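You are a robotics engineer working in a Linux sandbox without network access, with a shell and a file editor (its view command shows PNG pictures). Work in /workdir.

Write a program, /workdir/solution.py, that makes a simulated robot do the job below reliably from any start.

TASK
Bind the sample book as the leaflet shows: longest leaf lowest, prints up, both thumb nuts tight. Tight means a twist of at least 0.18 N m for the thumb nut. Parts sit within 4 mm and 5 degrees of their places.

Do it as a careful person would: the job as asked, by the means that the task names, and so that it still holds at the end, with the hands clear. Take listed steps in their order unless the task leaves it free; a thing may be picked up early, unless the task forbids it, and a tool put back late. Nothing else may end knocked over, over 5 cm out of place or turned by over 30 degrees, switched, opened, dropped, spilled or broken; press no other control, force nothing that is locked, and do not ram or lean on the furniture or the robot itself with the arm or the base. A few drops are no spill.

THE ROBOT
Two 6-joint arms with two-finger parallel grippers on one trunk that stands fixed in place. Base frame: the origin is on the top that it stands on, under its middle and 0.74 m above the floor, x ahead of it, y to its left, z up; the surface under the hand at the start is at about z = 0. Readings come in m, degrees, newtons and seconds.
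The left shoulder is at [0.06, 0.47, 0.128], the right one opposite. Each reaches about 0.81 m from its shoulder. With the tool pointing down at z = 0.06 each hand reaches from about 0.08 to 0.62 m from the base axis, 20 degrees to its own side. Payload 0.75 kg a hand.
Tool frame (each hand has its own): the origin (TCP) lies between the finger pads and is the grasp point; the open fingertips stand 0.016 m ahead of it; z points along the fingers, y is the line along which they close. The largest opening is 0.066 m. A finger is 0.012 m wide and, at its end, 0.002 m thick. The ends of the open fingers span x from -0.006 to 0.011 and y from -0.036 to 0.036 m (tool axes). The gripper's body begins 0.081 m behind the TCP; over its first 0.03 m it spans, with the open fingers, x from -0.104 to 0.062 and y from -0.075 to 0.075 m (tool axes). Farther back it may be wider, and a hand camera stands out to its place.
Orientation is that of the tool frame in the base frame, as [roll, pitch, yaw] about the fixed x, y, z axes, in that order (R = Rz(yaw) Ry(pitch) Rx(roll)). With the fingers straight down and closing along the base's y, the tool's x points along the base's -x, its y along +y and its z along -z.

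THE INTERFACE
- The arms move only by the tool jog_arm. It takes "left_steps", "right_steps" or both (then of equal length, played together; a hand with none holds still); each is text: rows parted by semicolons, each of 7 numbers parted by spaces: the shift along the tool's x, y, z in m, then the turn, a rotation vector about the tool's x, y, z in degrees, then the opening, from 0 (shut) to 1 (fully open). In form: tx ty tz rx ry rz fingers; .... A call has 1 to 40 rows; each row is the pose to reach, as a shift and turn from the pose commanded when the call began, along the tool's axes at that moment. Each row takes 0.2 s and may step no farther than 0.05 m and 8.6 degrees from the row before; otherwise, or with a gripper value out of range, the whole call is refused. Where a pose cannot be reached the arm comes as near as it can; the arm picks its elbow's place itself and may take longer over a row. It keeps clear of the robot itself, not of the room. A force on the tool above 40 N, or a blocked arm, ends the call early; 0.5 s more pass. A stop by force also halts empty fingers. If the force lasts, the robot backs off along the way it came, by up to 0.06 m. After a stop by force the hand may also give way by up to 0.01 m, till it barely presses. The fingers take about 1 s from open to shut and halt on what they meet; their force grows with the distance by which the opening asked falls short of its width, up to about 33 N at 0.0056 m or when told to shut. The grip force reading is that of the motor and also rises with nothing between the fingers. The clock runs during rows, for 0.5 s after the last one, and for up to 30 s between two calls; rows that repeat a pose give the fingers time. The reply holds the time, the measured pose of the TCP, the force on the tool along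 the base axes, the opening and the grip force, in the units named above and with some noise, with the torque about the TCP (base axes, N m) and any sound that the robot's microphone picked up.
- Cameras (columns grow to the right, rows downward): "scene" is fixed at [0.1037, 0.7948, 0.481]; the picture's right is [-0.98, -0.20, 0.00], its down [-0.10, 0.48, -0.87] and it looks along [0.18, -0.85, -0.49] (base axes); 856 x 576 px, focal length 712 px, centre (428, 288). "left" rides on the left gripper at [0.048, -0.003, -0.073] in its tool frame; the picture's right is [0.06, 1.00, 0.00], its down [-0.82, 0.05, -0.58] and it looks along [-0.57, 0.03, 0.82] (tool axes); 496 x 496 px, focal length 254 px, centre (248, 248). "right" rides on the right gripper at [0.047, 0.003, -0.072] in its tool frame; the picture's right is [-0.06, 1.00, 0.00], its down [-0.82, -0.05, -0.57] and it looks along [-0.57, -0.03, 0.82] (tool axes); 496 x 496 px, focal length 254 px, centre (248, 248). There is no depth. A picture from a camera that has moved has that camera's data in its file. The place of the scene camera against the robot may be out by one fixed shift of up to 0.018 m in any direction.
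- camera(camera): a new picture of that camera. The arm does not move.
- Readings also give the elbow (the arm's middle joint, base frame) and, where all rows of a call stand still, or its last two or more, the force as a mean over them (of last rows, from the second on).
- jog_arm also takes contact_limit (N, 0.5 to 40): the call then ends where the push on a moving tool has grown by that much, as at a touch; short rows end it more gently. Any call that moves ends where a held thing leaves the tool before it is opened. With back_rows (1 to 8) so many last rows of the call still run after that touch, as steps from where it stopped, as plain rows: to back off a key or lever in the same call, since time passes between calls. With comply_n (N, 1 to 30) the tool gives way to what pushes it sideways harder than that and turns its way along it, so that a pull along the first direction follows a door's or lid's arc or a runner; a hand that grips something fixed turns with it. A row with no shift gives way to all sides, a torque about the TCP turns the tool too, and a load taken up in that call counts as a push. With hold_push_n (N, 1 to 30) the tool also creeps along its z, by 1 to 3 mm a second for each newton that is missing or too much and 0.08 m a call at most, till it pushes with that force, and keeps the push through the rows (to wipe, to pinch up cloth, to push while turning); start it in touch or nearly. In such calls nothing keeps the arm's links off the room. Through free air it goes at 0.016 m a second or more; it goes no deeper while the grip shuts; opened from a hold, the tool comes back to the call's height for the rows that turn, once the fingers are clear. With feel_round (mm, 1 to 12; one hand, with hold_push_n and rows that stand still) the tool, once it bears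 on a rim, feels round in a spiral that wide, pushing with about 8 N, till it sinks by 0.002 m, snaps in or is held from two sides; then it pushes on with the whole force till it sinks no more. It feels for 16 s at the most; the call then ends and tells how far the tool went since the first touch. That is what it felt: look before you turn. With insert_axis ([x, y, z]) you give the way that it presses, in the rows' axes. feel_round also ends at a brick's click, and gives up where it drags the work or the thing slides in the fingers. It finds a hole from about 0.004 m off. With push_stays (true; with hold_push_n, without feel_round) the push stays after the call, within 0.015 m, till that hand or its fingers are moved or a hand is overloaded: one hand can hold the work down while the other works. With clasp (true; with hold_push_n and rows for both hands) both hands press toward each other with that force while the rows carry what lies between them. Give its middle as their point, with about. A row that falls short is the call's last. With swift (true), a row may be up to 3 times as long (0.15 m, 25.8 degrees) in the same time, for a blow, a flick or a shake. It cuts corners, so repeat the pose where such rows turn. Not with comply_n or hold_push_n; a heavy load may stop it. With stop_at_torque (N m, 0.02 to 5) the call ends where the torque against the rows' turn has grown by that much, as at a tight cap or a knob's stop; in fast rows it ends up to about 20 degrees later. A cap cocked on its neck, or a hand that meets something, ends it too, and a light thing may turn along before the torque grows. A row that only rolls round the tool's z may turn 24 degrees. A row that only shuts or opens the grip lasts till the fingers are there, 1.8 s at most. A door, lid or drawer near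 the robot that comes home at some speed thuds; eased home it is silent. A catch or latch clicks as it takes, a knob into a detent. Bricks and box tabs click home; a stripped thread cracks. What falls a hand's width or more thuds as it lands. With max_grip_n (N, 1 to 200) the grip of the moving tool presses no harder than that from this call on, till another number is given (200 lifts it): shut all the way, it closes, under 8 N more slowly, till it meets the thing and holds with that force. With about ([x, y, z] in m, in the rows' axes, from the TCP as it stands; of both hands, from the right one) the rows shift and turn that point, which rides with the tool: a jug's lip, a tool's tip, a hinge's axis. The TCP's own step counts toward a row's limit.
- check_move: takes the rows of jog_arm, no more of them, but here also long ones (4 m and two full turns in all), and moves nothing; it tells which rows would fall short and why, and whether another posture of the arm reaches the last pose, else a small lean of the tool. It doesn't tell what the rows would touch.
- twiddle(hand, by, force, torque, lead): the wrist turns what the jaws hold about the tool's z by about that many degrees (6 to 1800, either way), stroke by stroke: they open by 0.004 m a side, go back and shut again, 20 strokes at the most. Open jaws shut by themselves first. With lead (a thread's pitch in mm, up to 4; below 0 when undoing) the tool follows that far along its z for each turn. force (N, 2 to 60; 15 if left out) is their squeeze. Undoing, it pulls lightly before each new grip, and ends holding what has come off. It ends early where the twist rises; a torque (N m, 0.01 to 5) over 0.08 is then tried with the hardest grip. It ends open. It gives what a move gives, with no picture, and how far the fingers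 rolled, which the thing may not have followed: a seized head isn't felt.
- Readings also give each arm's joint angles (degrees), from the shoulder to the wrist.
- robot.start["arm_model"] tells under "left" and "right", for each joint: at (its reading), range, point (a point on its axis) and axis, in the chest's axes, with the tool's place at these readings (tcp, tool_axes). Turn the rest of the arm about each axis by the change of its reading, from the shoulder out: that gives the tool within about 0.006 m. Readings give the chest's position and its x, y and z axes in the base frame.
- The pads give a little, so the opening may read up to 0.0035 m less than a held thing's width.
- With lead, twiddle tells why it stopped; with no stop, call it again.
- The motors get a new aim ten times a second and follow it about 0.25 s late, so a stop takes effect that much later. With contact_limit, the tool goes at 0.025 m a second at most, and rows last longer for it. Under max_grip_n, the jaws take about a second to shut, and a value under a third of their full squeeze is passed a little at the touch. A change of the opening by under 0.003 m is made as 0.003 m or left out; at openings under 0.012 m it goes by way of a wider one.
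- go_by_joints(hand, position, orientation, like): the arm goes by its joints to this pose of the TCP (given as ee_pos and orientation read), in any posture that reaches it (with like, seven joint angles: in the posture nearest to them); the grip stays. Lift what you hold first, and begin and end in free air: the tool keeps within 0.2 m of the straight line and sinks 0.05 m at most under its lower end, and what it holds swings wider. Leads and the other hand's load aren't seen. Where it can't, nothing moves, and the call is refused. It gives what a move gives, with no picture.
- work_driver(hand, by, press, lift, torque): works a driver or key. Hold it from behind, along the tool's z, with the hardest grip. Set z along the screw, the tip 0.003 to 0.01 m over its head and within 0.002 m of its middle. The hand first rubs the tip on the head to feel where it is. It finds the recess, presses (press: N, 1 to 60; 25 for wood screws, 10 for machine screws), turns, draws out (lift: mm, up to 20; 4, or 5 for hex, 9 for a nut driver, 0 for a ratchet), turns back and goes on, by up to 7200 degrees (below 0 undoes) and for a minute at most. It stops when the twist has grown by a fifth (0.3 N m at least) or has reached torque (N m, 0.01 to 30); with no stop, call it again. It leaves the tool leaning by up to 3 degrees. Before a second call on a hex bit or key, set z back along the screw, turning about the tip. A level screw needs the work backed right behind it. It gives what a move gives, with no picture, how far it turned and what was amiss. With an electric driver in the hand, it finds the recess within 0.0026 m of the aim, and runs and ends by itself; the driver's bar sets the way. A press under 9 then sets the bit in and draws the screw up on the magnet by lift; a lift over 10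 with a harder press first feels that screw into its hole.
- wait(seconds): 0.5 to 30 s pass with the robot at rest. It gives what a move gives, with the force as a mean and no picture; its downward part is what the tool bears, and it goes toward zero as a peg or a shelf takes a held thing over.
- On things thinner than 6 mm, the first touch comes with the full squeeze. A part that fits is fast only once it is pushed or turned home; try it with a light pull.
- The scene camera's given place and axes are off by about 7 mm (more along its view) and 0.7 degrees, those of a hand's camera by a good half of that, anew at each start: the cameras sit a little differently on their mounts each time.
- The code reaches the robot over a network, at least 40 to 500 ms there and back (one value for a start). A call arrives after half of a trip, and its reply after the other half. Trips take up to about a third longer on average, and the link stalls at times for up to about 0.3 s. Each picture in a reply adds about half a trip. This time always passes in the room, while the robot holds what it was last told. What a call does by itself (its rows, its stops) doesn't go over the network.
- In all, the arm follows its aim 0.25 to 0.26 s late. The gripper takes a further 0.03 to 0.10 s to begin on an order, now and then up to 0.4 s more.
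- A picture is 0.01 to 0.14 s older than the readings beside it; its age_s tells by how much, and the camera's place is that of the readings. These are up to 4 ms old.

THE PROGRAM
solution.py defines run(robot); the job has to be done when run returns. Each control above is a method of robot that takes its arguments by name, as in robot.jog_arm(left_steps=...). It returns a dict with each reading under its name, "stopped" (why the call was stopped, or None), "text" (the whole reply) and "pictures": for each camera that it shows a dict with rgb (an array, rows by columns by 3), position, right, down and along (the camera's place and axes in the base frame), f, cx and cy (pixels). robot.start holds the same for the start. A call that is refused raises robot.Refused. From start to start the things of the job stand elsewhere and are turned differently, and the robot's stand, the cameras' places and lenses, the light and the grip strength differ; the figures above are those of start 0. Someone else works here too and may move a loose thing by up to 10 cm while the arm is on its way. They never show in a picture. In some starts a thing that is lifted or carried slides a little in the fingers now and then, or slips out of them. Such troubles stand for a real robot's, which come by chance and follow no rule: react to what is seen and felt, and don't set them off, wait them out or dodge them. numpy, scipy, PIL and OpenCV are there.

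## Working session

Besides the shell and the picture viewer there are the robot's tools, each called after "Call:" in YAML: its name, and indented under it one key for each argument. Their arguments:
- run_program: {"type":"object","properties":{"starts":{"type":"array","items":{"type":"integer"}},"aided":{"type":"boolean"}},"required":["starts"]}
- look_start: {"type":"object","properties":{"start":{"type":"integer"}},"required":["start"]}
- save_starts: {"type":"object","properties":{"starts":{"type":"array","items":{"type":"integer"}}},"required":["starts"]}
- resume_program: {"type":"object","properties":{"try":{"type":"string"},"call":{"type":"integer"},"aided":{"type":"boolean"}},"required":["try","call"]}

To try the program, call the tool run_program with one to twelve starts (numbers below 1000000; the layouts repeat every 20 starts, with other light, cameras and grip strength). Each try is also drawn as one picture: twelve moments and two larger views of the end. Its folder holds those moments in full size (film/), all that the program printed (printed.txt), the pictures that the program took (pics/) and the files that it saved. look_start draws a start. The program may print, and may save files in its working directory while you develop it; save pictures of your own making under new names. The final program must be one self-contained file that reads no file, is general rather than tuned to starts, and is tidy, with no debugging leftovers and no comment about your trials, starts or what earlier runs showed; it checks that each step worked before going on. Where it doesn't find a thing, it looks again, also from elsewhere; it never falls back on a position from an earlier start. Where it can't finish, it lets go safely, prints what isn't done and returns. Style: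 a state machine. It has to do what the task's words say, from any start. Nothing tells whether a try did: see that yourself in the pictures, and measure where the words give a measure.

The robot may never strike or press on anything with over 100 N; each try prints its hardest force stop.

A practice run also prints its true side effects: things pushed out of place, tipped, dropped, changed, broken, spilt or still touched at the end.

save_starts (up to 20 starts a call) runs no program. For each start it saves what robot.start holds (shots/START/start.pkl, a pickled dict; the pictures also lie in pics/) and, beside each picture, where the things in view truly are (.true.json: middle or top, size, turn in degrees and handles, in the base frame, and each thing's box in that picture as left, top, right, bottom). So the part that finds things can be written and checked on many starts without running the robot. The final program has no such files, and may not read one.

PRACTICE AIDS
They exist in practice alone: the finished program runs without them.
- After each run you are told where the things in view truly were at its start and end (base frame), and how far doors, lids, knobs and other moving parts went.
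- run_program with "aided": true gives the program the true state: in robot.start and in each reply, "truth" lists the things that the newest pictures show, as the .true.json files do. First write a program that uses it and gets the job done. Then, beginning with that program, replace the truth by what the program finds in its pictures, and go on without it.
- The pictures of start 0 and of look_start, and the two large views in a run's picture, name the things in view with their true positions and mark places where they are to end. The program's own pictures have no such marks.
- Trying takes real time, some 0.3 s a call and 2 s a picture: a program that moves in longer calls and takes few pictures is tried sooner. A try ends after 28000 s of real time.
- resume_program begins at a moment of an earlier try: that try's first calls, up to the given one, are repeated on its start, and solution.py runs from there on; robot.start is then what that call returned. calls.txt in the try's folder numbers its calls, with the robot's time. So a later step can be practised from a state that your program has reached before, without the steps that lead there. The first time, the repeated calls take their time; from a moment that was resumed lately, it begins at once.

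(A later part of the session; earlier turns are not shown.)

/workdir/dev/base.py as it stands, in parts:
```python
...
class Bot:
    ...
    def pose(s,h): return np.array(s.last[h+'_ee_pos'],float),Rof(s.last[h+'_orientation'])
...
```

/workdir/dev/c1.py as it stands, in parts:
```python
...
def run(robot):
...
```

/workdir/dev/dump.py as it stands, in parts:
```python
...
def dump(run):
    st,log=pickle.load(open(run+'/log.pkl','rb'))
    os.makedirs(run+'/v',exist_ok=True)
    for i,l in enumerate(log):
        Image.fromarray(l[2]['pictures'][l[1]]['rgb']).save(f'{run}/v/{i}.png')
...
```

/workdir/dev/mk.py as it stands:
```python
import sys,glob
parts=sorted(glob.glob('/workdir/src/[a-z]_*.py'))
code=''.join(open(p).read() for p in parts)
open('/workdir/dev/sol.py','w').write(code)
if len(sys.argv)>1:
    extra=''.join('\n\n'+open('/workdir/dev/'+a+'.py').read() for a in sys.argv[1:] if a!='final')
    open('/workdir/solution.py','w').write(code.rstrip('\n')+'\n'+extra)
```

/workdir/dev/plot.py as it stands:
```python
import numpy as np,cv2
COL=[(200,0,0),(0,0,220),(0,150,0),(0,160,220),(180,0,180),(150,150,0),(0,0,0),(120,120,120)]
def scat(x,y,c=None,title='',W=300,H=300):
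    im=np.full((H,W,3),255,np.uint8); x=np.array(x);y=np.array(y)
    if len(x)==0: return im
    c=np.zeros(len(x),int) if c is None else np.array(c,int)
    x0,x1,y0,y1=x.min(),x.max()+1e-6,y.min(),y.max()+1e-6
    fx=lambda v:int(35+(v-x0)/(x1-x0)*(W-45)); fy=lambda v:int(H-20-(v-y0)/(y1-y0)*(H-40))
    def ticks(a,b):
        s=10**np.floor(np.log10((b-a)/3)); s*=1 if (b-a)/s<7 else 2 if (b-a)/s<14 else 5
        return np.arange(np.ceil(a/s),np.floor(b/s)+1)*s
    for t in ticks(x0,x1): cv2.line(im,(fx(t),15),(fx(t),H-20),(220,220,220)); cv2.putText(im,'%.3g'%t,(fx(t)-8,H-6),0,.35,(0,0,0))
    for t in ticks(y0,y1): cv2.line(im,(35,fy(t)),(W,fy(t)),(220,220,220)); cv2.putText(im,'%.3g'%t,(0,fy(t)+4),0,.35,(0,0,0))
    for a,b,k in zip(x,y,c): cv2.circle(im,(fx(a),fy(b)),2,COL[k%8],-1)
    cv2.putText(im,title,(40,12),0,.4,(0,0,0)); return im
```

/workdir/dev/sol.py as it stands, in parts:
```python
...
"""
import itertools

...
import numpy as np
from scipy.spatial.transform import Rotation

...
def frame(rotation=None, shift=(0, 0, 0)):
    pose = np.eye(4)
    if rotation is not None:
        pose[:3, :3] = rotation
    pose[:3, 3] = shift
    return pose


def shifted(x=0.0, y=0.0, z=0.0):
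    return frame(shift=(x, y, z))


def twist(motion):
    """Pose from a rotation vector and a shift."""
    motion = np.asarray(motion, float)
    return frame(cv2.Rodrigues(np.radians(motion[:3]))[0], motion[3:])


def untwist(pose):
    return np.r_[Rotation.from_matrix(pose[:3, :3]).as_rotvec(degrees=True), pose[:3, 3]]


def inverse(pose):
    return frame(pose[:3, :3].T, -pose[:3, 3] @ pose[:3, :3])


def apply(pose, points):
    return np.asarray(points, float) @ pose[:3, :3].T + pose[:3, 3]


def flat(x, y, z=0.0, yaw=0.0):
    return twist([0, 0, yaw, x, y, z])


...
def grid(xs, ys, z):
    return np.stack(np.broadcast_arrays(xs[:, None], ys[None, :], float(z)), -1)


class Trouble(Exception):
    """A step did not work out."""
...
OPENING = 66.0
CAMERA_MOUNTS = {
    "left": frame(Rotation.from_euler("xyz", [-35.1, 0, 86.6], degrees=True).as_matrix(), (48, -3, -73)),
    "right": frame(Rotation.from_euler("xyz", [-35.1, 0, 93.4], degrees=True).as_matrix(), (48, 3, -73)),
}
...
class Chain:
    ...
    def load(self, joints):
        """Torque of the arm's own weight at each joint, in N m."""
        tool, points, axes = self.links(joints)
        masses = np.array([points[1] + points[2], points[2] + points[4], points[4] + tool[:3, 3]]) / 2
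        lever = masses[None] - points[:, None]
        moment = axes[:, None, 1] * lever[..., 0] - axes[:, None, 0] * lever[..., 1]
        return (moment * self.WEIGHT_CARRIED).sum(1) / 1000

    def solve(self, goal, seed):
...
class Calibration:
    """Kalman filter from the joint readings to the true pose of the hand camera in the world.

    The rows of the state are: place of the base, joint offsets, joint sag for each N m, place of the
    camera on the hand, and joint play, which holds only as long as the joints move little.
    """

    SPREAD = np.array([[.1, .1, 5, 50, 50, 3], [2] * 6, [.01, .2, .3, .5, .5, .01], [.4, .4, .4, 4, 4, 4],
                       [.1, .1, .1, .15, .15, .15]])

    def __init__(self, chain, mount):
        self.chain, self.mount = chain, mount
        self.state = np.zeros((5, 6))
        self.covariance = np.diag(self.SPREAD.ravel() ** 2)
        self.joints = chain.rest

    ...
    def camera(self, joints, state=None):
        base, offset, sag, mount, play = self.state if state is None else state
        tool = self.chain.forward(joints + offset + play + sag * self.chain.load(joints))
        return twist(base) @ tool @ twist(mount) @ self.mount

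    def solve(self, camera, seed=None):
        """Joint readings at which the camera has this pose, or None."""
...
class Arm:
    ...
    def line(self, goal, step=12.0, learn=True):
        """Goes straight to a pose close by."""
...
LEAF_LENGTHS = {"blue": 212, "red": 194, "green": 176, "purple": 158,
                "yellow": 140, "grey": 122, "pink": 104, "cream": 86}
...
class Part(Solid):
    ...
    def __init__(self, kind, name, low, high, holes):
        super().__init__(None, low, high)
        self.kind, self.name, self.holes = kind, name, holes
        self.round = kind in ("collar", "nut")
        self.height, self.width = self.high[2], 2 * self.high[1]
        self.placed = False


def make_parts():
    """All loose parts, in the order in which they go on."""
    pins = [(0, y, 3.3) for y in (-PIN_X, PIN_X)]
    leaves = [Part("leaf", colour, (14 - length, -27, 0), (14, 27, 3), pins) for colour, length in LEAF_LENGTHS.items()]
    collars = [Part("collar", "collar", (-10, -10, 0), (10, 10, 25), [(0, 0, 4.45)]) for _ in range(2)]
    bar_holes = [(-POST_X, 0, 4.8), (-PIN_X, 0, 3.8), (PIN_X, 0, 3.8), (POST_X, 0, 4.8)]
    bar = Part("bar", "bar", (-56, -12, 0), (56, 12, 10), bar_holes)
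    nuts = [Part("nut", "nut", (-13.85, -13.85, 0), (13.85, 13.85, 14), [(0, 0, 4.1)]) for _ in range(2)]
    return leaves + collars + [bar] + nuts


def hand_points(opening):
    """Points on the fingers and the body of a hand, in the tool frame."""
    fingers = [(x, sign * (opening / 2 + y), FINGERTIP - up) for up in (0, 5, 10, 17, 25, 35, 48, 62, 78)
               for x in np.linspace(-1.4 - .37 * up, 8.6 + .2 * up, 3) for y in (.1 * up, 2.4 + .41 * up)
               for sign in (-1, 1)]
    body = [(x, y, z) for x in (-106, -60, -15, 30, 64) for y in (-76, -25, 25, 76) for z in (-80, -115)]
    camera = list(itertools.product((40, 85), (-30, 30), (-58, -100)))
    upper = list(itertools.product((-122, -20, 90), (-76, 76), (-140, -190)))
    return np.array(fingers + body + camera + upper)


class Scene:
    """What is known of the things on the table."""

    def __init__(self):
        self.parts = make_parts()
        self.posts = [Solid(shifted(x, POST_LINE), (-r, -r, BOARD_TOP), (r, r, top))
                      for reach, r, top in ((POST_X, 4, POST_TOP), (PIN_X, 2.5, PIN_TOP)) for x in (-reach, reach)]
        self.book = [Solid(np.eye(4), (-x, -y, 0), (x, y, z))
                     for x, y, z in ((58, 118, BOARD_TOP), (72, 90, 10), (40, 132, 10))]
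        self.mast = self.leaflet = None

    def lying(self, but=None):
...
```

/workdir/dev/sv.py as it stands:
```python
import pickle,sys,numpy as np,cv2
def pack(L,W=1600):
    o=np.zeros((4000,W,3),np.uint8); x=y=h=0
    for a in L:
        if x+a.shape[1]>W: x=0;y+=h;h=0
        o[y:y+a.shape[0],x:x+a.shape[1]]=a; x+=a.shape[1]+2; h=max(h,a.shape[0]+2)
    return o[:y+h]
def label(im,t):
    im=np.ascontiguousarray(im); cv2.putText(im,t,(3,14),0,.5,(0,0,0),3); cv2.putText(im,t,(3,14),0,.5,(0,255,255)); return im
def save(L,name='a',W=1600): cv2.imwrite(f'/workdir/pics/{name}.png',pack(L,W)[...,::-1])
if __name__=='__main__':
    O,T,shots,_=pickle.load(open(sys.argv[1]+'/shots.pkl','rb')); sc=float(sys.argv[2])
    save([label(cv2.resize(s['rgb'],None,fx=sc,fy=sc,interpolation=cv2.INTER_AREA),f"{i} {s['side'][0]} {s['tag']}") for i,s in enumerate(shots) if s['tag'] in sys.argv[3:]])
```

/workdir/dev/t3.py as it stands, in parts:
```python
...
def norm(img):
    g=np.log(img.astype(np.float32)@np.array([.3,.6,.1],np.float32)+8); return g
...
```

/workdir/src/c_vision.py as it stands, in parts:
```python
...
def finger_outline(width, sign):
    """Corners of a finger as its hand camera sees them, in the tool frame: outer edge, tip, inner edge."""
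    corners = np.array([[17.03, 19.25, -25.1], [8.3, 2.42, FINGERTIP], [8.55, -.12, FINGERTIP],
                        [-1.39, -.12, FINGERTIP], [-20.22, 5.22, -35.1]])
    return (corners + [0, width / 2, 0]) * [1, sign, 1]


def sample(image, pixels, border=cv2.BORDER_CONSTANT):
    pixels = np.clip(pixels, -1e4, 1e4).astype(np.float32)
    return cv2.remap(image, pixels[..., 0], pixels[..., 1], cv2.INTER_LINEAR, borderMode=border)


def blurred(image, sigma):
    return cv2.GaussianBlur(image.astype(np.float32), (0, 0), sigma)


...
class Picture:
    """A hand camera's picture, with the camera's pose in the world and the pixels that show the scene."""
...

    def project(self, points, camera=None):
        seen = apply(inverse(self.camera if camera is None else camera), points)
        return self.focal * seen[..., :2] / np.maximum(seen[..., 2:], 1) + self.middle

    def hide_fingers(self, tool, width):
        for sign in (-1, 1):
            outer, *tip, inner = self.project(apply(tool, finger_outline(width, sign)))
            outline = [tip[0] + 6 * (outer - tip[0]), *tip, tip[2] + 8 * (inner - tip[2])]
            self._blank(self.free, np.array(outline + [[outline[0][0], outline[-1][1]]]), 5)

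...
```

```bash
cd /workdir; sed -i 's/SPREAD = np.array(\[\[.1, .1, 5, 50, 50, 3\], \[2\] \* 6, \[.01, .2, .3, .5, .5, .01\], \[.4, .4, .4, 4, 4, 4\],/SPREAD = np.array([[.1, .1, 5, 50, 50, 3], [.7, 1, 1, 3.5, 2, 3.5], [.01, .2, .3, .5, .5, .01], [.4, .4, .4, 4, 4, 4],/' src/b_arm.py; sed -i 's/^from scipy.spatial.transform import Rotation/from scipy import ndimage\nfrom scipy.spatial.transform import Rotation/' src/a_head.py
cat > src/d_outline.py <<'E'
# ---------------------------------------------------------------- fitting outlines to pictures


def strokes(corners, length):
    """Short strokes along a line of corners. An outline has its material on its left, as the camera sees it."""
    runs = [np.linspace(a, b, max(1, round(np.linalg.norm(np.subtract(b, a)) / length)) + 1)
            for a, b in zip(corners, corners[1:])]
    return np.concatenate([np.stack([run[:-1], run[1:]], 1) for run in runs])


def arc(x, y, z, radius, first, last, count):
    angles = np.radians(np.linspace(first, last, count + 1))
    radius = radius / np.cos((angles[1] - angles[0]) / 2)
    return strokes(np.c_[x + radius * np.cos(angles), y + radius * np.sin(angles), np.full(count + 1, z)], 1e3)


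class OutlineFit:
    """The pose at which a thing's outline best matches a picture, near to a given pose.

    spread tells how far off that pose may be (turns and shifts along the thing's own axes); face holds
    points of the thing from which its colours are learnt.
    """

    def __init__(self, picture, free, outline, face, pose, spread):
        self.picture, self.free, self.outline = picture, free, outline
        self.start = self.pose = pose
        self.spread = np.array(spread, float)
        self.seen = self.hit = np.zeros(len(outline), bool)
        self.contrast = 0.0
        pixels = picture.project(apply(pose, face))
        colours = sample(picture.rgb, pixels[None])[0][sample(free, pixels[None])[0] > .99]
        if len(colours) > 10:
            self._search(colours)
            self._refine()

    def _linearised(self):
        """Middle and outward normal of each stroke in the picture, and how the middles move with the pose."""
        ends = self.picture.project(apply(self.pose, self.outline))
        along = ends[:, 1] - ends[:, 0]
        normals = np.c_[-along[:, 1], along[:, 0]] / (np.linalg.norm(along, axis=1)[:, None] + 1e-9)
        points = self.outline.mean(1)
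        middles = self.picture.project(apply(self.pose, points))
        moved = [self.picture.project(apply(self.pose @ twist(step), points)) for step in np.eye(6) * .1]
        return middles, normals, (np.stack(moved, -1) - middles[..., None]) / .1

    def _likeness(self, colours, middles, normals):
        """For each pixel, how well its colour goes with the thing's rather than with what is round it."""
        around = (middles[:, None] + normals[:, None] * np.arange(-24, 25, 2)[:, None]).reshape(1, -1, 2)
        around = sample(self.picture.rgb, around, cv2.BORDER_REPLICATE)[0]
        own, both = (ndimage.gaussian_filter(np.histogramdd(pixels, 20, [(0, 256)] * 3)[0], .8) / len(pixels)
                     for pixels in (colours, around))
        cells = (self.picture.rgb * (20 / 256)).astype(int)
        return np.minimum(own / (both + 2e-4), 1)[cells[..., 0], cells[..., 1], cells[..., 2]].astype(np.float32)

    def _search(self, colours):
        rng = np.random.default_rng(0)
        covariance = np.diag(self.spread ** 2)
        likeness = self._likeness(colours, *self._linearised()[:2])
        for _ in range(9):
            middles, normals, slopes = self._linearised()
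            motions = np.r_[np.zeros((1, 6)), rng.multivariate_normal(np.zeros(6), covariance, 400)]
            pixels = middles + np.einsum("nij,kj->kni", slopes, motions)
            scatter = np.median(np.einsum("kni,ni->kn", pixels - middles, normals).std(0))
            blur = float(np.clip(.4 * scatter, .7, 5))
            ridges = sample(blurred(self.picture.ridges, blur), pixels) * (1 + .4 * blur)
            across = ridges[..., 0] * (normals[:, 0] ** 2 - normals[:, 1] ** 2) + 2 * ridges[..., 1] * normals.prod(1)
            soft, step = blurred(likeness, blur), normals * (1.5 + blur)
            fall = sample(soft, pixels - step) - sample(soft, pixels + step)
            free = sample(self.free, pixels)
            drift = (untwist(inverse(self.start) @ self.pose) + motions) / self.spread
            scores = ((across + fall) * free).sum(1) / (free.sum(1) + 10) - .004 * (drift ** 2).sum(1)
            best = motions[np.argsort(-scores)[:30]]
            self.pose = self.pose @ twist(best[:10].mean(0))
            covariance = .15 * covariance + 1.2 * np.cov(best.T)
        self.contrast = float((fall[0] * free[0]).sum() / (free[0].sum() + 10))

    def _refine(self):
        offsets = np.arange(-4, 4.01, .25)
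        stiffness = np.diag(np.r_[self.spread, .25] ** -2)
        for window in (2, 1.2, .8, .8):
            middles, normals, slopes = self._linearised()
            pixels = middles[:, None] + normals[:, None] * offsets[:, None]
            profile = sample(self.picture.smooth, pixels)
            rise = np.linalg.norm(profile[:, 4:] - profile[:, :-4], axis=2) / (profile.mean((1, 2))[:, None] + 60)
            places = offsets[3:-3]
            peaks = (rise[:, 1:-1] >= rise[:, :-2]) & (rise[:, 1:-1] > rise[:, 2:])
            pick = np.argmax(peaks * rise[:, 1:-1] * np.exp(-.5 * (places / (1.5 * window)) ** 2), 1)
            before, top, after = (rise[np.arange(len(pick)), pick + k] for k in range(3))
            miss = places[pick] + np.clip(.125 * (after - before) / (2 * top - before - after + 1e-6), -.2, .2)
            self.seen = sample(self.free, middles[None])[0] > .99
            strength = self.seen * peaks.any(1) * top / (top + .06)
            slope = np.c_[np.einsum("ni,nij->nj", normals, slopes), np.ones(len(miss))]
            drift, step = np.r_[untwist(inverse(self.start) @ self.pose), 0], np.zeros(7)
            for _ in range(5):
                weight = strength / (1 + ((miss - slope @ step) / (.5 * window)) ** 2) ** 2 / .6 ** 2
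                step = np.linalg.solve((slope.T * weight) @ slope + stiffness,
                                       (slope.T * weight) @ miss - stiffness @ drift)
            self.pose = self.pose @ twist(step[:6])
            self.hit = (strength > .3) & (np.abs(miss - slope @ step) < .7)

    def share(self, which=slice(None)):
        """Share of these strokes, where they are in view, that lie on an edge in the picture."""
        return self.hit[which].sum() / (self.seen[which].sum() + 1)


def fit_camera_mount(pictures, mount):
    """The camera's true pose on its hand, from the open fingers' outline in its pictures."""
    brightest = np.max([picture.rgb for picture in pictures], 0)
    data = dict(rgb=brightest, f=pictures[0].focal, cx=pictures[0].middle[0] + .5, cy=pictures[0].middle[1] + .5)
    picture = Picture(data, mount)
    corners = [finger_outline(OPENING, sign) for sign in (-1, 1)]
    edges = [strokes(line, 1.5) for finger in corners for line in (finger[:2], finger[2:])]
    half = len(edges) // 2
    outline = np.concatenate([edge[:, ::-1] for edge in edges[:half]] + edges[half:])
    face = np.concatenate([np.linspace(f[1:4].mean(0), f[end] * [1, 1, 1], 30)[8:] * [1, 1.15, 1]
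                           for f in corners for end in (0, 4)])
    centred = inverse(frame(shift=mount[:3, 3]))
    fit = OutlineFit(picture, picture.free, apply(centred, outline), apply(centred, face), inverse(centred),
                     [.35, .35, .35, 3.5, 3.5, 3.5])
    return inverse(fit.pose @ centred) @ mount, fit.share()


E
python3 - <<'E'
s=open('/workdir/src/c_vision.py').read()
s=s.replace('''    def project(self, points, camera=None):''','''    @functools.cached_property
    def smooth(self):
        return blurred(self.rgb, .6)

    @functools.cached_property
    def ridges(self):
        """Strength of colour edges (0 to 1) at each pixel, as a vector at twice the angle of their normal."""
        down, right = (slope / (self.smooth.mean(2, keepdims=True) + 60) for slope in np.gradient(self.smooth, axis=(0, 1)))
        ridges = np.dstack([(right ** 2 - down ** 2).sum(2), 2 * (right * down).sum(2)])
        return ridges / ((right ** 2 + down ** 2).sum(2, keepdims=True) + .07 ** 2)

    def project(self, points, camera=None):''')
open('/workdir/src/c_vision.py','w').write(s)
s=open('/workdir/src/a_head.py').read()
s=s.replace('import itertools','import functools\nimport itertools')
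open('/workdir/src/a_head.py','w').write(s)
s=open('/workdir/src/e_scene.py').read()
s=s.replace('''        self.placed = False

''','''        self.placed = False

    def outline(self, eye):
        """Strokes round the top face, round its holes and, of a round part, along its side as seen from eye."""
        (x0, y0, _), (x1, y1, top) = self.low, self.high
        holes = np.concatenate([arc(x, y, top, radius, 360, 0, 20 if self.round else 14) for x, y, radius in self.holes])
        if not self.round:
            rim = strokes([(x0, y0, top), (x1, y0, top), (x1, y1, top), (x0, y1, top), (x0, y0, top)], 3)
            return rim, holes, np.empty((0, 2, 3))
        bearing = np.degrees(np.arctan2(eye[1], eye[0]))
        half = np.degrees(np.arccos(min(x1 / np.hypot(*eye[:2]), .99)))
        foot = arc(0, 0, 0, x1, bearing - half, bearing + half, 14)
        up = [0, 0, top]
        side = [strokes([foot[0, 0] + up, foot[0, 0]], 2.5), foot, strokes([foot[-1, 1], foot[-1, 1] + up], 2.5)]
        return arc(0, 0, top, x1, 0, 360, 40), holes, np.concatenate(side)

    def face(self, margin):
        """Points of the top face, at least margin away from its edges."""
        step = 1.0 if self.round else 2.0
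        points = grid(*(np.arange(a + margin, b - margin + .01, step) for a, b in zip(self.low[:2], self.high[:2])),
                      self.height).reshape(-1, 3)
        keep = np.hypot(*points[:, :2].T) < (self.high[0] - margin if self.round else np.inf)
        for x, y, radius in self.holes:
            keep &= np.hypot(*(points[:, :2] - [x, y]).T) > radius + margin
        return points[keep]

    def fit(self, picture, pose, spread, free=None):
        """Fits the part to a picture; rim and bore of the result tell how much of these was found."""
        rim, holes, side = self.outline(apply(inverse(pose), picture.camera[:3, 3]))
        fit = OutlineFit(picture, picture.free if free is None else free, np.concatenate([rim, holes, side]),
                         self.face({"leaf": 4, "bar": 3}.get(self.kind, 1.5)), pose, spread)
        fit.rim, fit.bore = fit.share(slice(len(rim))), fit.share(slice(len(rim), len(rim) + len(holes)))
        fit.in_view = fit.seen[:len(rim) + len(holes)].mean()
        return fit

''')
open('/workdir/src/e_scene.py','w').write(s)
E
python3 dev/mk.py; cd dev; cat > ut.py <<'E'
from sol import *
from sv import *
import pickle,glob,time,sys
np.set_printoptions(suppress=True,linewidth=170,precision=2)
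def mkpic(s,mount=None):
    p=Picture(dict(rgb=s['rgb'],f=253.9,cx=248,cy=248),s['camera']); p.hide_fingers(s['camera']@inverse(CAMERA_MOUNTS[s['side']] if mount is None else mount),s['width']); return p
def part_of(t):
    P=make_parts(); n=t['name']
    for p in P:
        if p.name in n.split(): return p
def true_pose(t,O):
    p=part_of(t); c=np.array(t['centre'])*1e3-O; T=flat(c[0],c[1],t['foot_top_z'][0]*1e3,t['yaw']+(90 if p.kind=='bar' else 0))
    return T@shifted(-(p.low[0]+p.high[0])/2)
def draw(fit,size=260,pad=14,sel=None,text=''):
    p=fit.picture; uv=p.project(apply(fit.pose,fit.outline.mean(1))); u=uv[fit.seen] if fit.seen.any() else uv
    if sel is not None: u=u[sel]
    lo=np.clip(u.min(0)-pad,0,495); hi=np.clip(u.max(0)+pad,0,495); c=(lo+hi)/2; k=size/max((hi-lo).max(),20)
    M=np.array([[k,0,size/2-k*c[0]],[0,k,size/2-k*c[1]]]); im=cv2.warpAffine(p.rgb.astype(np.uint8),M,(size,size),flags=cv2.INTER_CUBIC)
    for q,s,h in zip(uv,fit.seen,fit.hit):
        if s: cv2.circle(im,tuple(int(v*16) for v in (M@np.r_[q,1])),14,(0,255,0) if h else (255,0,255),-1,16,4)
    return label(im,text)
E
cat > u2.py <<'E'
from ut import *
import sol
D=pickle.load(open('data1.pkl','rb')); L=[]; M={}
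F=[]
old=OutlineFit.__init__
def new(s,*a): old(s,*a); F.append(s)
OutlineFit.__init__=new
for d in D:
    for h in('left','right'):
        ps=[mkpic(s) for s in d['shots'] if s['side']==h and s['tag'] in('first','book')]
        t=time.time(); m,sh=fit_camera_mount(ps,CAMERA_MOUNTS[h]); f=F[-1]; t=time.time()-t; m2,_=fit_camera_mount(ps[1:3],CAMERA_MOUNTS[h])
        print(d['name'],h,'%.2f %.2f'%(sh,t),untwist(m@inverse(CAMERA_MOUNTS[h]))[:3],m[:3,3]-CAMERA_MOUNTS[h][:3,3],m2[:3,3]-m[:3,3]); L.append(draw(f,395)); M[d['name'],h]=m
save(L[:8]); pickle.dump(M,open('mounts.pkl','wb'))
E
export OMP_NUM_THREADS=1 OPENBLAS_NUM_THREADS=1; python3 u2.py
```

```text
t2 left 0.99 0.10 [-0.08 -0.29  0.19] [ 1.02  1.58 -0.21] [ 0.03 -0.01  0.  ]
t2 right 0.99 0.09 [-0.05  0.19  0.34] [-2.52  0.86  0.35] [ 0.05  0.05 -0.04]
21 left 0.99 0.08 [-0.12 -0.49 -0.1 ] [ 1.39 -1.53 -2.68] [ 0.02  0.11 -0.2 ]
21 right 0.99 0.08 [ 0.07 -0.15  0.26] [-3.5  -0.58 -2.15] [-0.   -0.08 -0.2 ]
23 left 0.98 0.09 [-0.2   0.12 -0.34] [-0.73 -1.47 -2.69] [ 0.   -0.01 -0.02]
23 right 0.99 0.09 [-0.16  0.17  0.45] [ 1.28  0.06 -2.55] [0.02 0.07 0.1 ]
25 left 0.99 0.09 [-0.05  0.13 -0.64] [ 0.22  1.02 -2.9 ] [0.06 0.25 0.03]
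25 right 0.99 0.09 [ 0.39 -0.19  0.45] [ 1.09  0.03 -0.08] [ 0.06 -0.   -0.03]
27 left 0.94 0.09 [-0.39  0.16  0.26] [-0.15 -0.21 -2.86] [ 0.17 -0.05 -0.09]
27 right 0.97 0.09 [ 0.14 -0.21  0.52] [-3.97 -1.13  2.24] [-0.04 -0.01 -0.03]
29 left 0.99 0.09 [ 0.03 -0.33 -0.32] [0.25 1.84 2.69] [ 0.06  0.17 -0.  ]
29 right 0.99 0.09 [ 0.09 -0.07 -0.01] [-5.57 -6.    1.47] [0.05 0.02 0.02]
30 left 0.98 0.09 [-0.38  0.15  0.07] [ 3.07  2.44 -0.26] [ 0.07  0.09 -0.09]
30 right 0.99 0.09 [ 0.25 -0.2   0.07] [-5.53 -3.84  7.06] [ 0.07 -0.17 -0.02]
31 left 0.99 0.09 [-0.14 -0.03 -0.33] [ 0.69  0.38 -0.51] [ 0.01 -0.01  0.06]
31 right 0.98 0.10 [0.19 0.39 0.33] [ 5.06  2.64 -5.83] [ 0.21 -0.14 -0.05]
33 left 0.39 0.09 [-0.05 -0.02 -0.02] [ 3.22 -0.53  3.91] [-2.32 -0.98 -1.66]
33 right 0.99 0.09 [0.01 0.22 0.05] [-1.42  1.13 -0.6 ] [ 0.07 -0.15 -0.02]
```

View /workdir/pics/a.png

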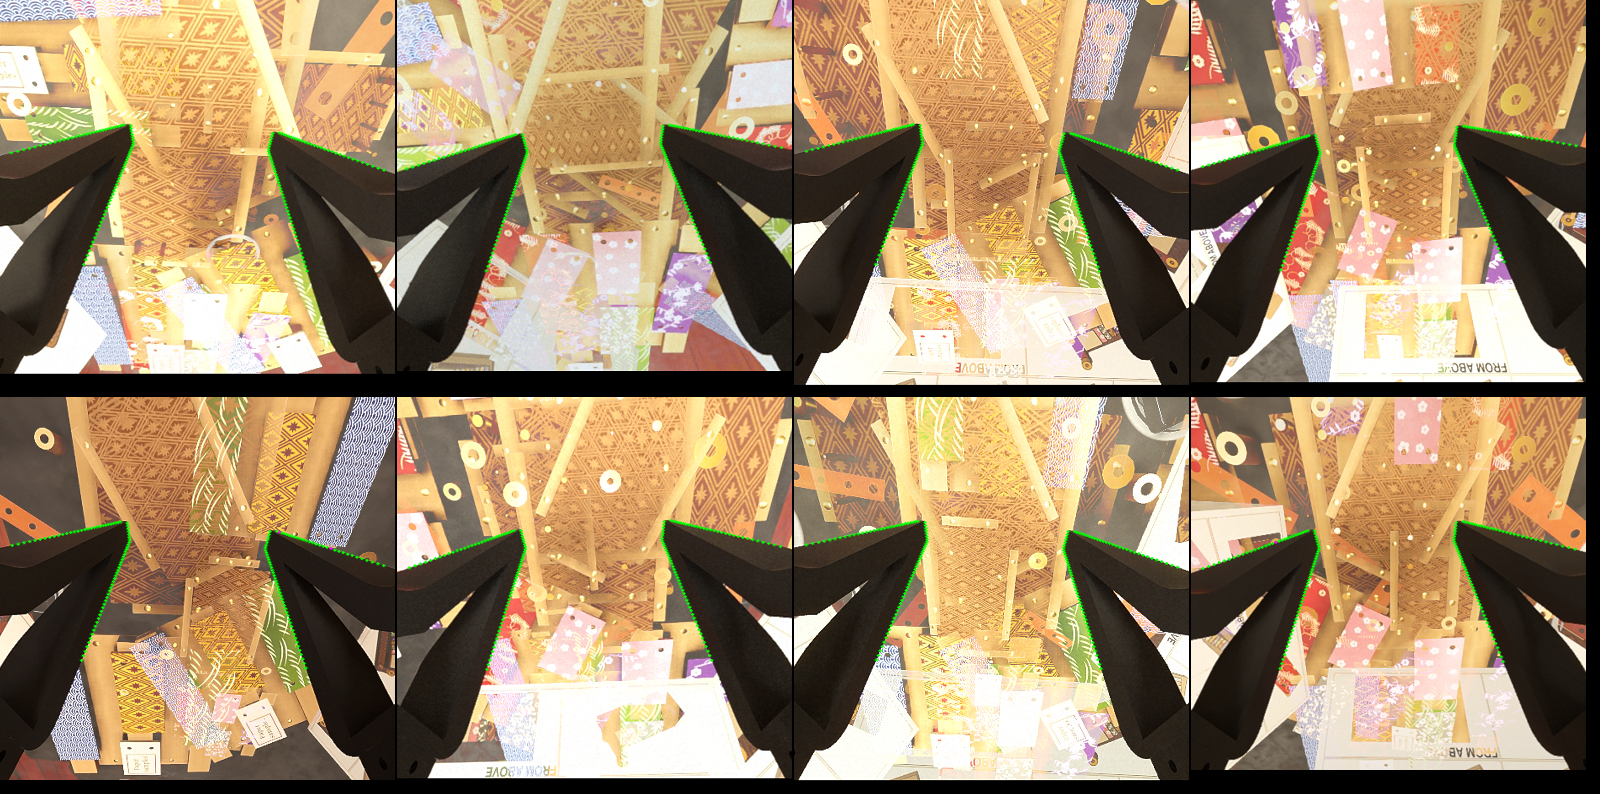

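```bash
cd /workdir; python3 - <<'E'
s=open('/workdir/src/d_outline.py').read()
i=s.index('    face = np.concatenate([np.linspace(f[1:4]')
s=s[:i]+'''    face = np.concatenate([np.linspace(finger[1:4].mean(0), finger[[0, 4]].mean(0), 40)[15:] for finger in corners])
    centred = shifted(*-mount[:3, 3])
    for start in np.r_[np.zeros((1, 3)), 4 * np.eye(3), -4 * np.eye(3)]:
        fit = OutlineFit(picture, picture.free, apply(centred, outline), apply(centred, face),
                         shifted(*mount[:3, 3] + start), [.35, .35, .35, 4, 4, 4])
        if fit.share() > .8:
            return inverse(fit.pose @ centred) @ mount
    raise Trouble("the fingers' outline was not found")


'''
open('/workdir/src/d_outline.py','w').write(s)
E
python3 dev/mk.py; cd dev; cat > u3.py <<'E'
from ut import *
D=pickle.load(open('data1.pkl','rb')); L=[]; M={}; rng=np.random.default_rng(1); stats={}
for d in D:
    for h in('left','right'):
        M[d['name'],h]=m=fit_camera_mount([mkpic(s) for s in d['shots'] if s['side']==h and s['tag'] in('first','book')],CAMERA_MOUNTS[h])
    for i,s in enumerate(d['shots']):
        if s['tag']!='hover': continue
        t=s['extra']; part=part_of(t); T=true_pose(t,d['O']); p=mkpic(s,M[d['name'],s['side']])
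        sp=[.7,.7,.01 if part.round else 3,4,4,3]
        fs=[part.fit(p,T@twist(rng.normal(size=6)*[.3,.3,2*(not part.round),3,3,2]*(k>0)),sp) for k in range(5)]
        b=max(fs,key=lambda f:f.rim+f.bore); ok=[np.linalg.norm(f.pose[:3,3]-b.pose[:3,3])<1.5 for f in fs]
        e=untwist(inverse(T)@b.pose); stats.setdefault(part.name,[]).append(np.r_[np.mean(ok),b.rim,b.bore,b.contrast,e[3:],e[:3]])
        if not all(ok) or b.rim<.6 or b.bore<.5:
            w=fs[np.argmin(ok)]; print(d['name'],i,part.name,sum(ok),'%.2f %.2f %.2f | %.2f %.2f %.2f'%(b.rim,b.bore,b.contrast,w.rim,w.bore,w.contrast),e[3:],untwist(inverse(b.pose)@w.pose)[2:])
            L+=[draw(b,text=f"{d['name']} {i} best"),draw(w,text='bad')]
for k,v in stats.items(): v=np.array(v); print(k,len(v),v.mean(0),v.std(0)[4:],v.min(0)[1:4])
save(L[:24]); pickle.dump(M,open('mounts.pkl','wb'))
E
export OMP_NUM_THREADS=1 OPENBLAS_NUM_THREADS=1; time python3 u3.py | tail -50
```

```text
yellow 9 [ 1.    0.81  0.81  0.79 -1.01  1.03  1.23 -0.05 -0.1   0.08] [0.52 1.05 0.59 0.34 0.07 0.08] [0.78 0.69 0.7 ]
blue 9 [ 1.    0.75  0.77  0.81 -1.61  1.04  1.5   0.05  0.04 -0.03] [0.71 1.55 0.94 0.19 0.12 0.31] [0.67 0.62 0.6 ]
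green 9 [ 1.    0.88  0.91  0.76  1.89 -0.28  1.72  0.04  0.23  0.05] [1.19 0.79 0.54 0.17 0.18 0.2 ] [0.8  0.83 0.63]
cream 9 [ 1.    0.99  0.96  0.87 -2.03  1.24  1.9  -0.07  0.22 -0.07] [1.05 1.49 0.7  0.22 0.18 0.17] [0.98 0.9  0.83]
grey 9 [ 1.    0.89  0.95  0.84  0.96  0.79  1.86 -0.2   0.24 -0.02] [0.59 0.85 0.76 0.25 0.19 0.24] [0.85 0.9  0.74]
purple 9 [1.   0.96 0.89 0.87 0.88 0.5  1.53 0.06 0.13 0.02] [0.63 0.71 0.67 0.29 0.08 0.42] [0.94 0.76 0.77]
red 9 [ 1.    0.94  0.87  0.72 -0.02  0.36  2.24 -0.01  0.34 -0.02] [0.78 0.99 0.52 0.2  0.13 0.22] [0.9  0.76 0.66]
pink 9 [ 1.    0.98  0.94  0.88  0.54 -1.01  1.51  0.1   0.35 -0.13] [0.43 0.97 0.41 0.15 0.18 0.22] [0.93 0.86 0.84]
collar 15 [ 1.    0.97  0.95  0.6  -0.06 -0.52  0.65  0.06 -0.02 -0.  ] [1.65 1.23 0.86 0.18 0.13 0.  ] [0.93 0.95 0.25]
bar 6 [ 1.    0.99  0.98  0.93 -0.04 -0.43  0.06 -0.    0.14 -0.03] [1.35 0.59 1.04 0.02 0.06 0.21] [0.99 0.98 0.93]
nut 11 [ 1.    0.95  0.95  0.5  -0.26 -0.23  0.59  0.05 -0.06  0.  ] [1.44 1.41 0.64 0.19 0.26 0.  ] [0.93 0.95 0.03]Traceback (most recent call last):
  File "/workdir/dev/u3.py", line 17, in <module>
    save(L[:24]); pickle.dump(M,open('mounts.pkl','wb'))
    ~~~~^^^^^^^^
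  File "/workdir/dev/sv.py", line 10, in save
    def save(L,name='a',W=1600): cv2.imwrite(f'/workdir/pics/{name}.png',pack(L,W)[...,::-1])
                                 ~~~~~~~~~~~^^^^^^^^^^^^^^^^^^^^^^^^^^^^^^^^^^^^^^^^^^^^^^^^^
cv2.error: OpenCV(4.12.0) /io/opencv/modules/imgcodecs/src/loadsave.cpp:1146: error: (-215:Assertion failed) !_img.empty() in function 'imwrite'


real	0m33.585s
user	0m33.002s
sys	0m0.278s
```

View /workdir/pics/a.png

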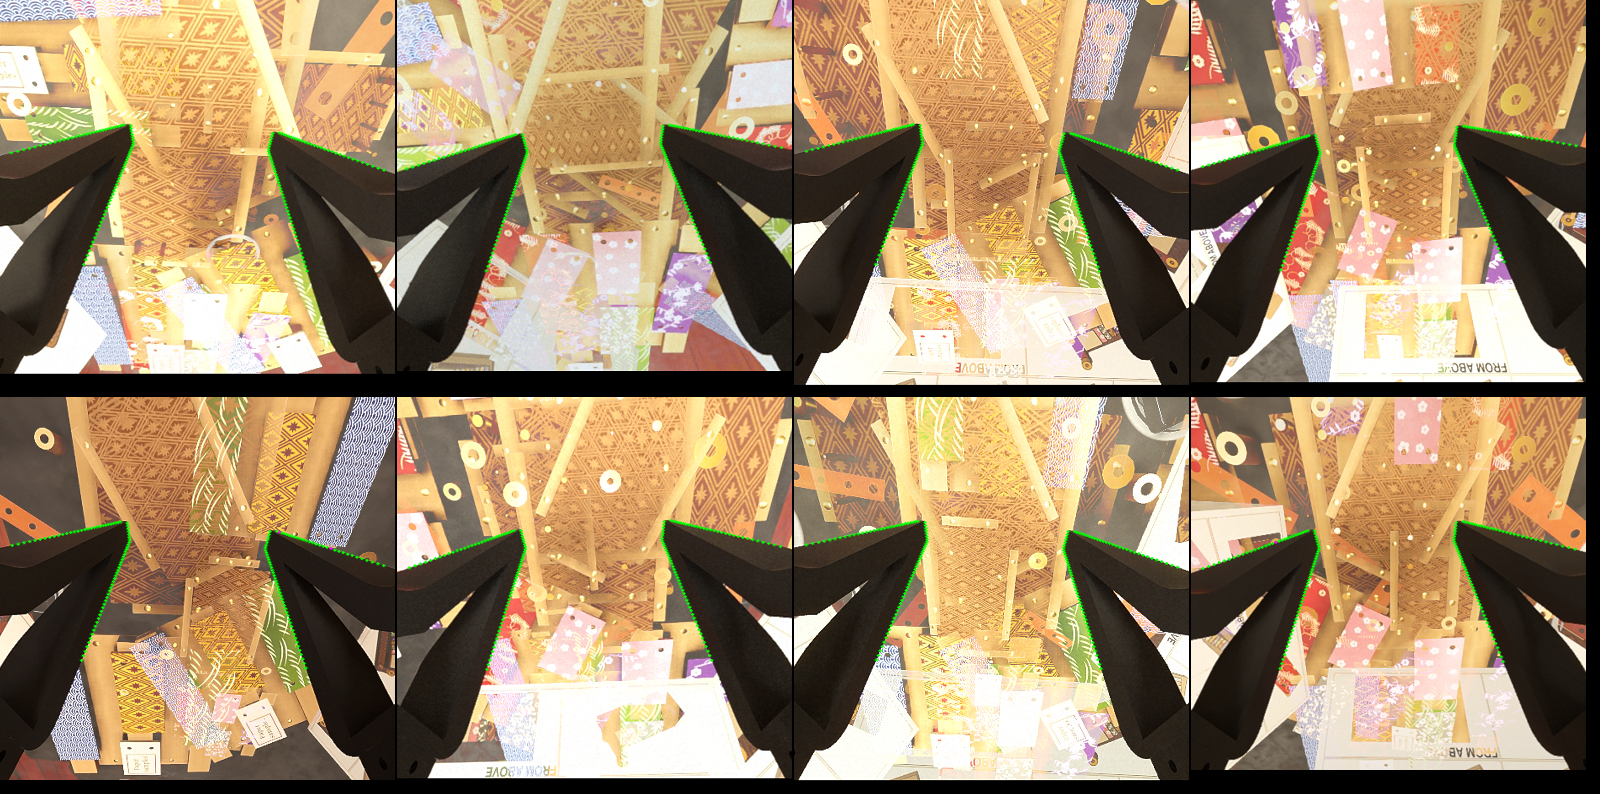

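```bash
cd /workdir/dev; sed -i 's/^save(L\[:24\]); /L and save(L[:24]); /' u3.py; cat > u4.py <<'E'
from ut import *
from plot import *
import plot
D=pickle.load(open('data1.pkl','rb')); rows=[]
names=list(LEAF_LENGTHS)+['bar','nut','collar','wood','board']
for d in D:
    for s in d['shots']:
        if s['tag'] not in('survey','first'): continue
        p=mkpic(s); px=p.rgb[p.free>0]; m=(px.max(1)<1.45*px.min(1))&(px.mean(1)>45)&(px.mean(1)<160); tb=np.median(px[m],0); wb=tb/tb.mean()
        def add(n,P):
            uv=p.project(P)[None]; f=sample(p.free,uv)[0]>.99
            if f.mean()>.6: c=sample(p.rgb,uv)[0][f]; rows.append((names.index(n),*c.mean(0),*(c.mean(0)/wb),tb.mean(),*wb,c.mean(1).std()))
        for t in d['T']:
            part=part_of(t)
            if part is not None: add(part.name,apply(true_pose(t,d['O']),part.face(2.5)))
        add('board',grid(np.arange(-50,50,3),np.arange(-70,100,3),14).reshape(-1,3))
        for y in(-300,300): add('wood',grid(np.arange(-2,2,1),np.arange(y-60,y+60,3),3).reshape(-1,3))
R=np.array(rows); print(R[:,8:11].mean(0),R[:,8:11].std(0),R[:,7].min(),R[:,7].max())
cols=[(0,0,255),(255,0,0),(0,200,0),(150,0,200),(220,200,0),(120,120,120),(255,120,200),(0,0,0),(255,120,0),(0,200,200),(0,100,100),(150,100,50),(100,40,0)]
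L=[]
for k in(1,4):
    im=np.full((790,790,3),255,np.uint8); c=R[:,k:k+3]; c=c/c.sum(1,keepdims=True); u=c[:,0]-c[:,1]; v=(c[:,0]+c[:,1])/2-c[:,2]
    f=lambda u,v:(int(250+u*1100),int(560-v*1200))
    for g in np.arange(-.2,.5,.1): cv2.line(im,f(g,-1),f(g,1),(220,220,220)); cv2.line(im,f(-1,g),f(1,g),(220,220,220)); cv2.putText(im,'%.1f'%g,f(g,-.18),0,.4,(0,0,0)); cv2.putText(im,'%.1f'%g,f(-.22,g),0,.4,(0,0,0))
    for a,b,n in zip(u,v,R[:,0]): cv2.circle(im,f(a,b),2,cols[int(n)],-1)
    for i,n in enumerate(names): cv2.putText(im,n,(700,20+i*16),0,.5,cols[i])
    L.append(im)
save(L)
for i,n in enumerate(names): r=R[R[:,0]==i]; print(n,len(r),np.percentile(r[:,4:7].mean(1)/r[:,7],[2,50,98]),np.percentile(r[:,11],[2,50,98]))
E
export OMP_NUM_THREADS=1 OPENBLAS_NUM_THREADS=1; time python3 u4.py
```

```text
[1.13 1.   0.87] [0.02 0.01 0.02] 59.66666793823242 124.0
blue 58 [1.85 2.22 2.83] [ 8.61 25.26 51.74]
red 52 [1.35 1.71 2.04] [35.15 40.24 46.14]
green 55 [1.69 2.06 2.6 ] [17.08 29.01 44.12]
purple 57 [1.65 2.1  2.47] [27.12 39.85 49.52]
yellow 70 [1.41 1.83 2.28] [10.38 25.33 35.26]
grey 46 [2.03 2.46 2.91] [ 5.53 21.72 34.88]
pink 66 [2.1  2.74 3.27] [ 0.65  7.17 34.15]
cream 51 [2.38 2.76 3.35] [ 2.9  14.55 31.77]
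bar 54 [1.55 1.79 2.11] [ 2.56  4.56 29.77]
nut 110 [1.01 1.87 3.08] [ 1.3   5.85 38.28]
collar 106 [1.85 2.49 3.05] [ 1.11  4.91 43.87]
wood 117 [1.65 2.17 2.55] [ 2.12  4.51 12.68]
board 61 [1.42 1.69 1.98] [ 8.26 15.42 31.96]
real	0m4.266s
user	0m3.553s
sys	0m0.408s
```

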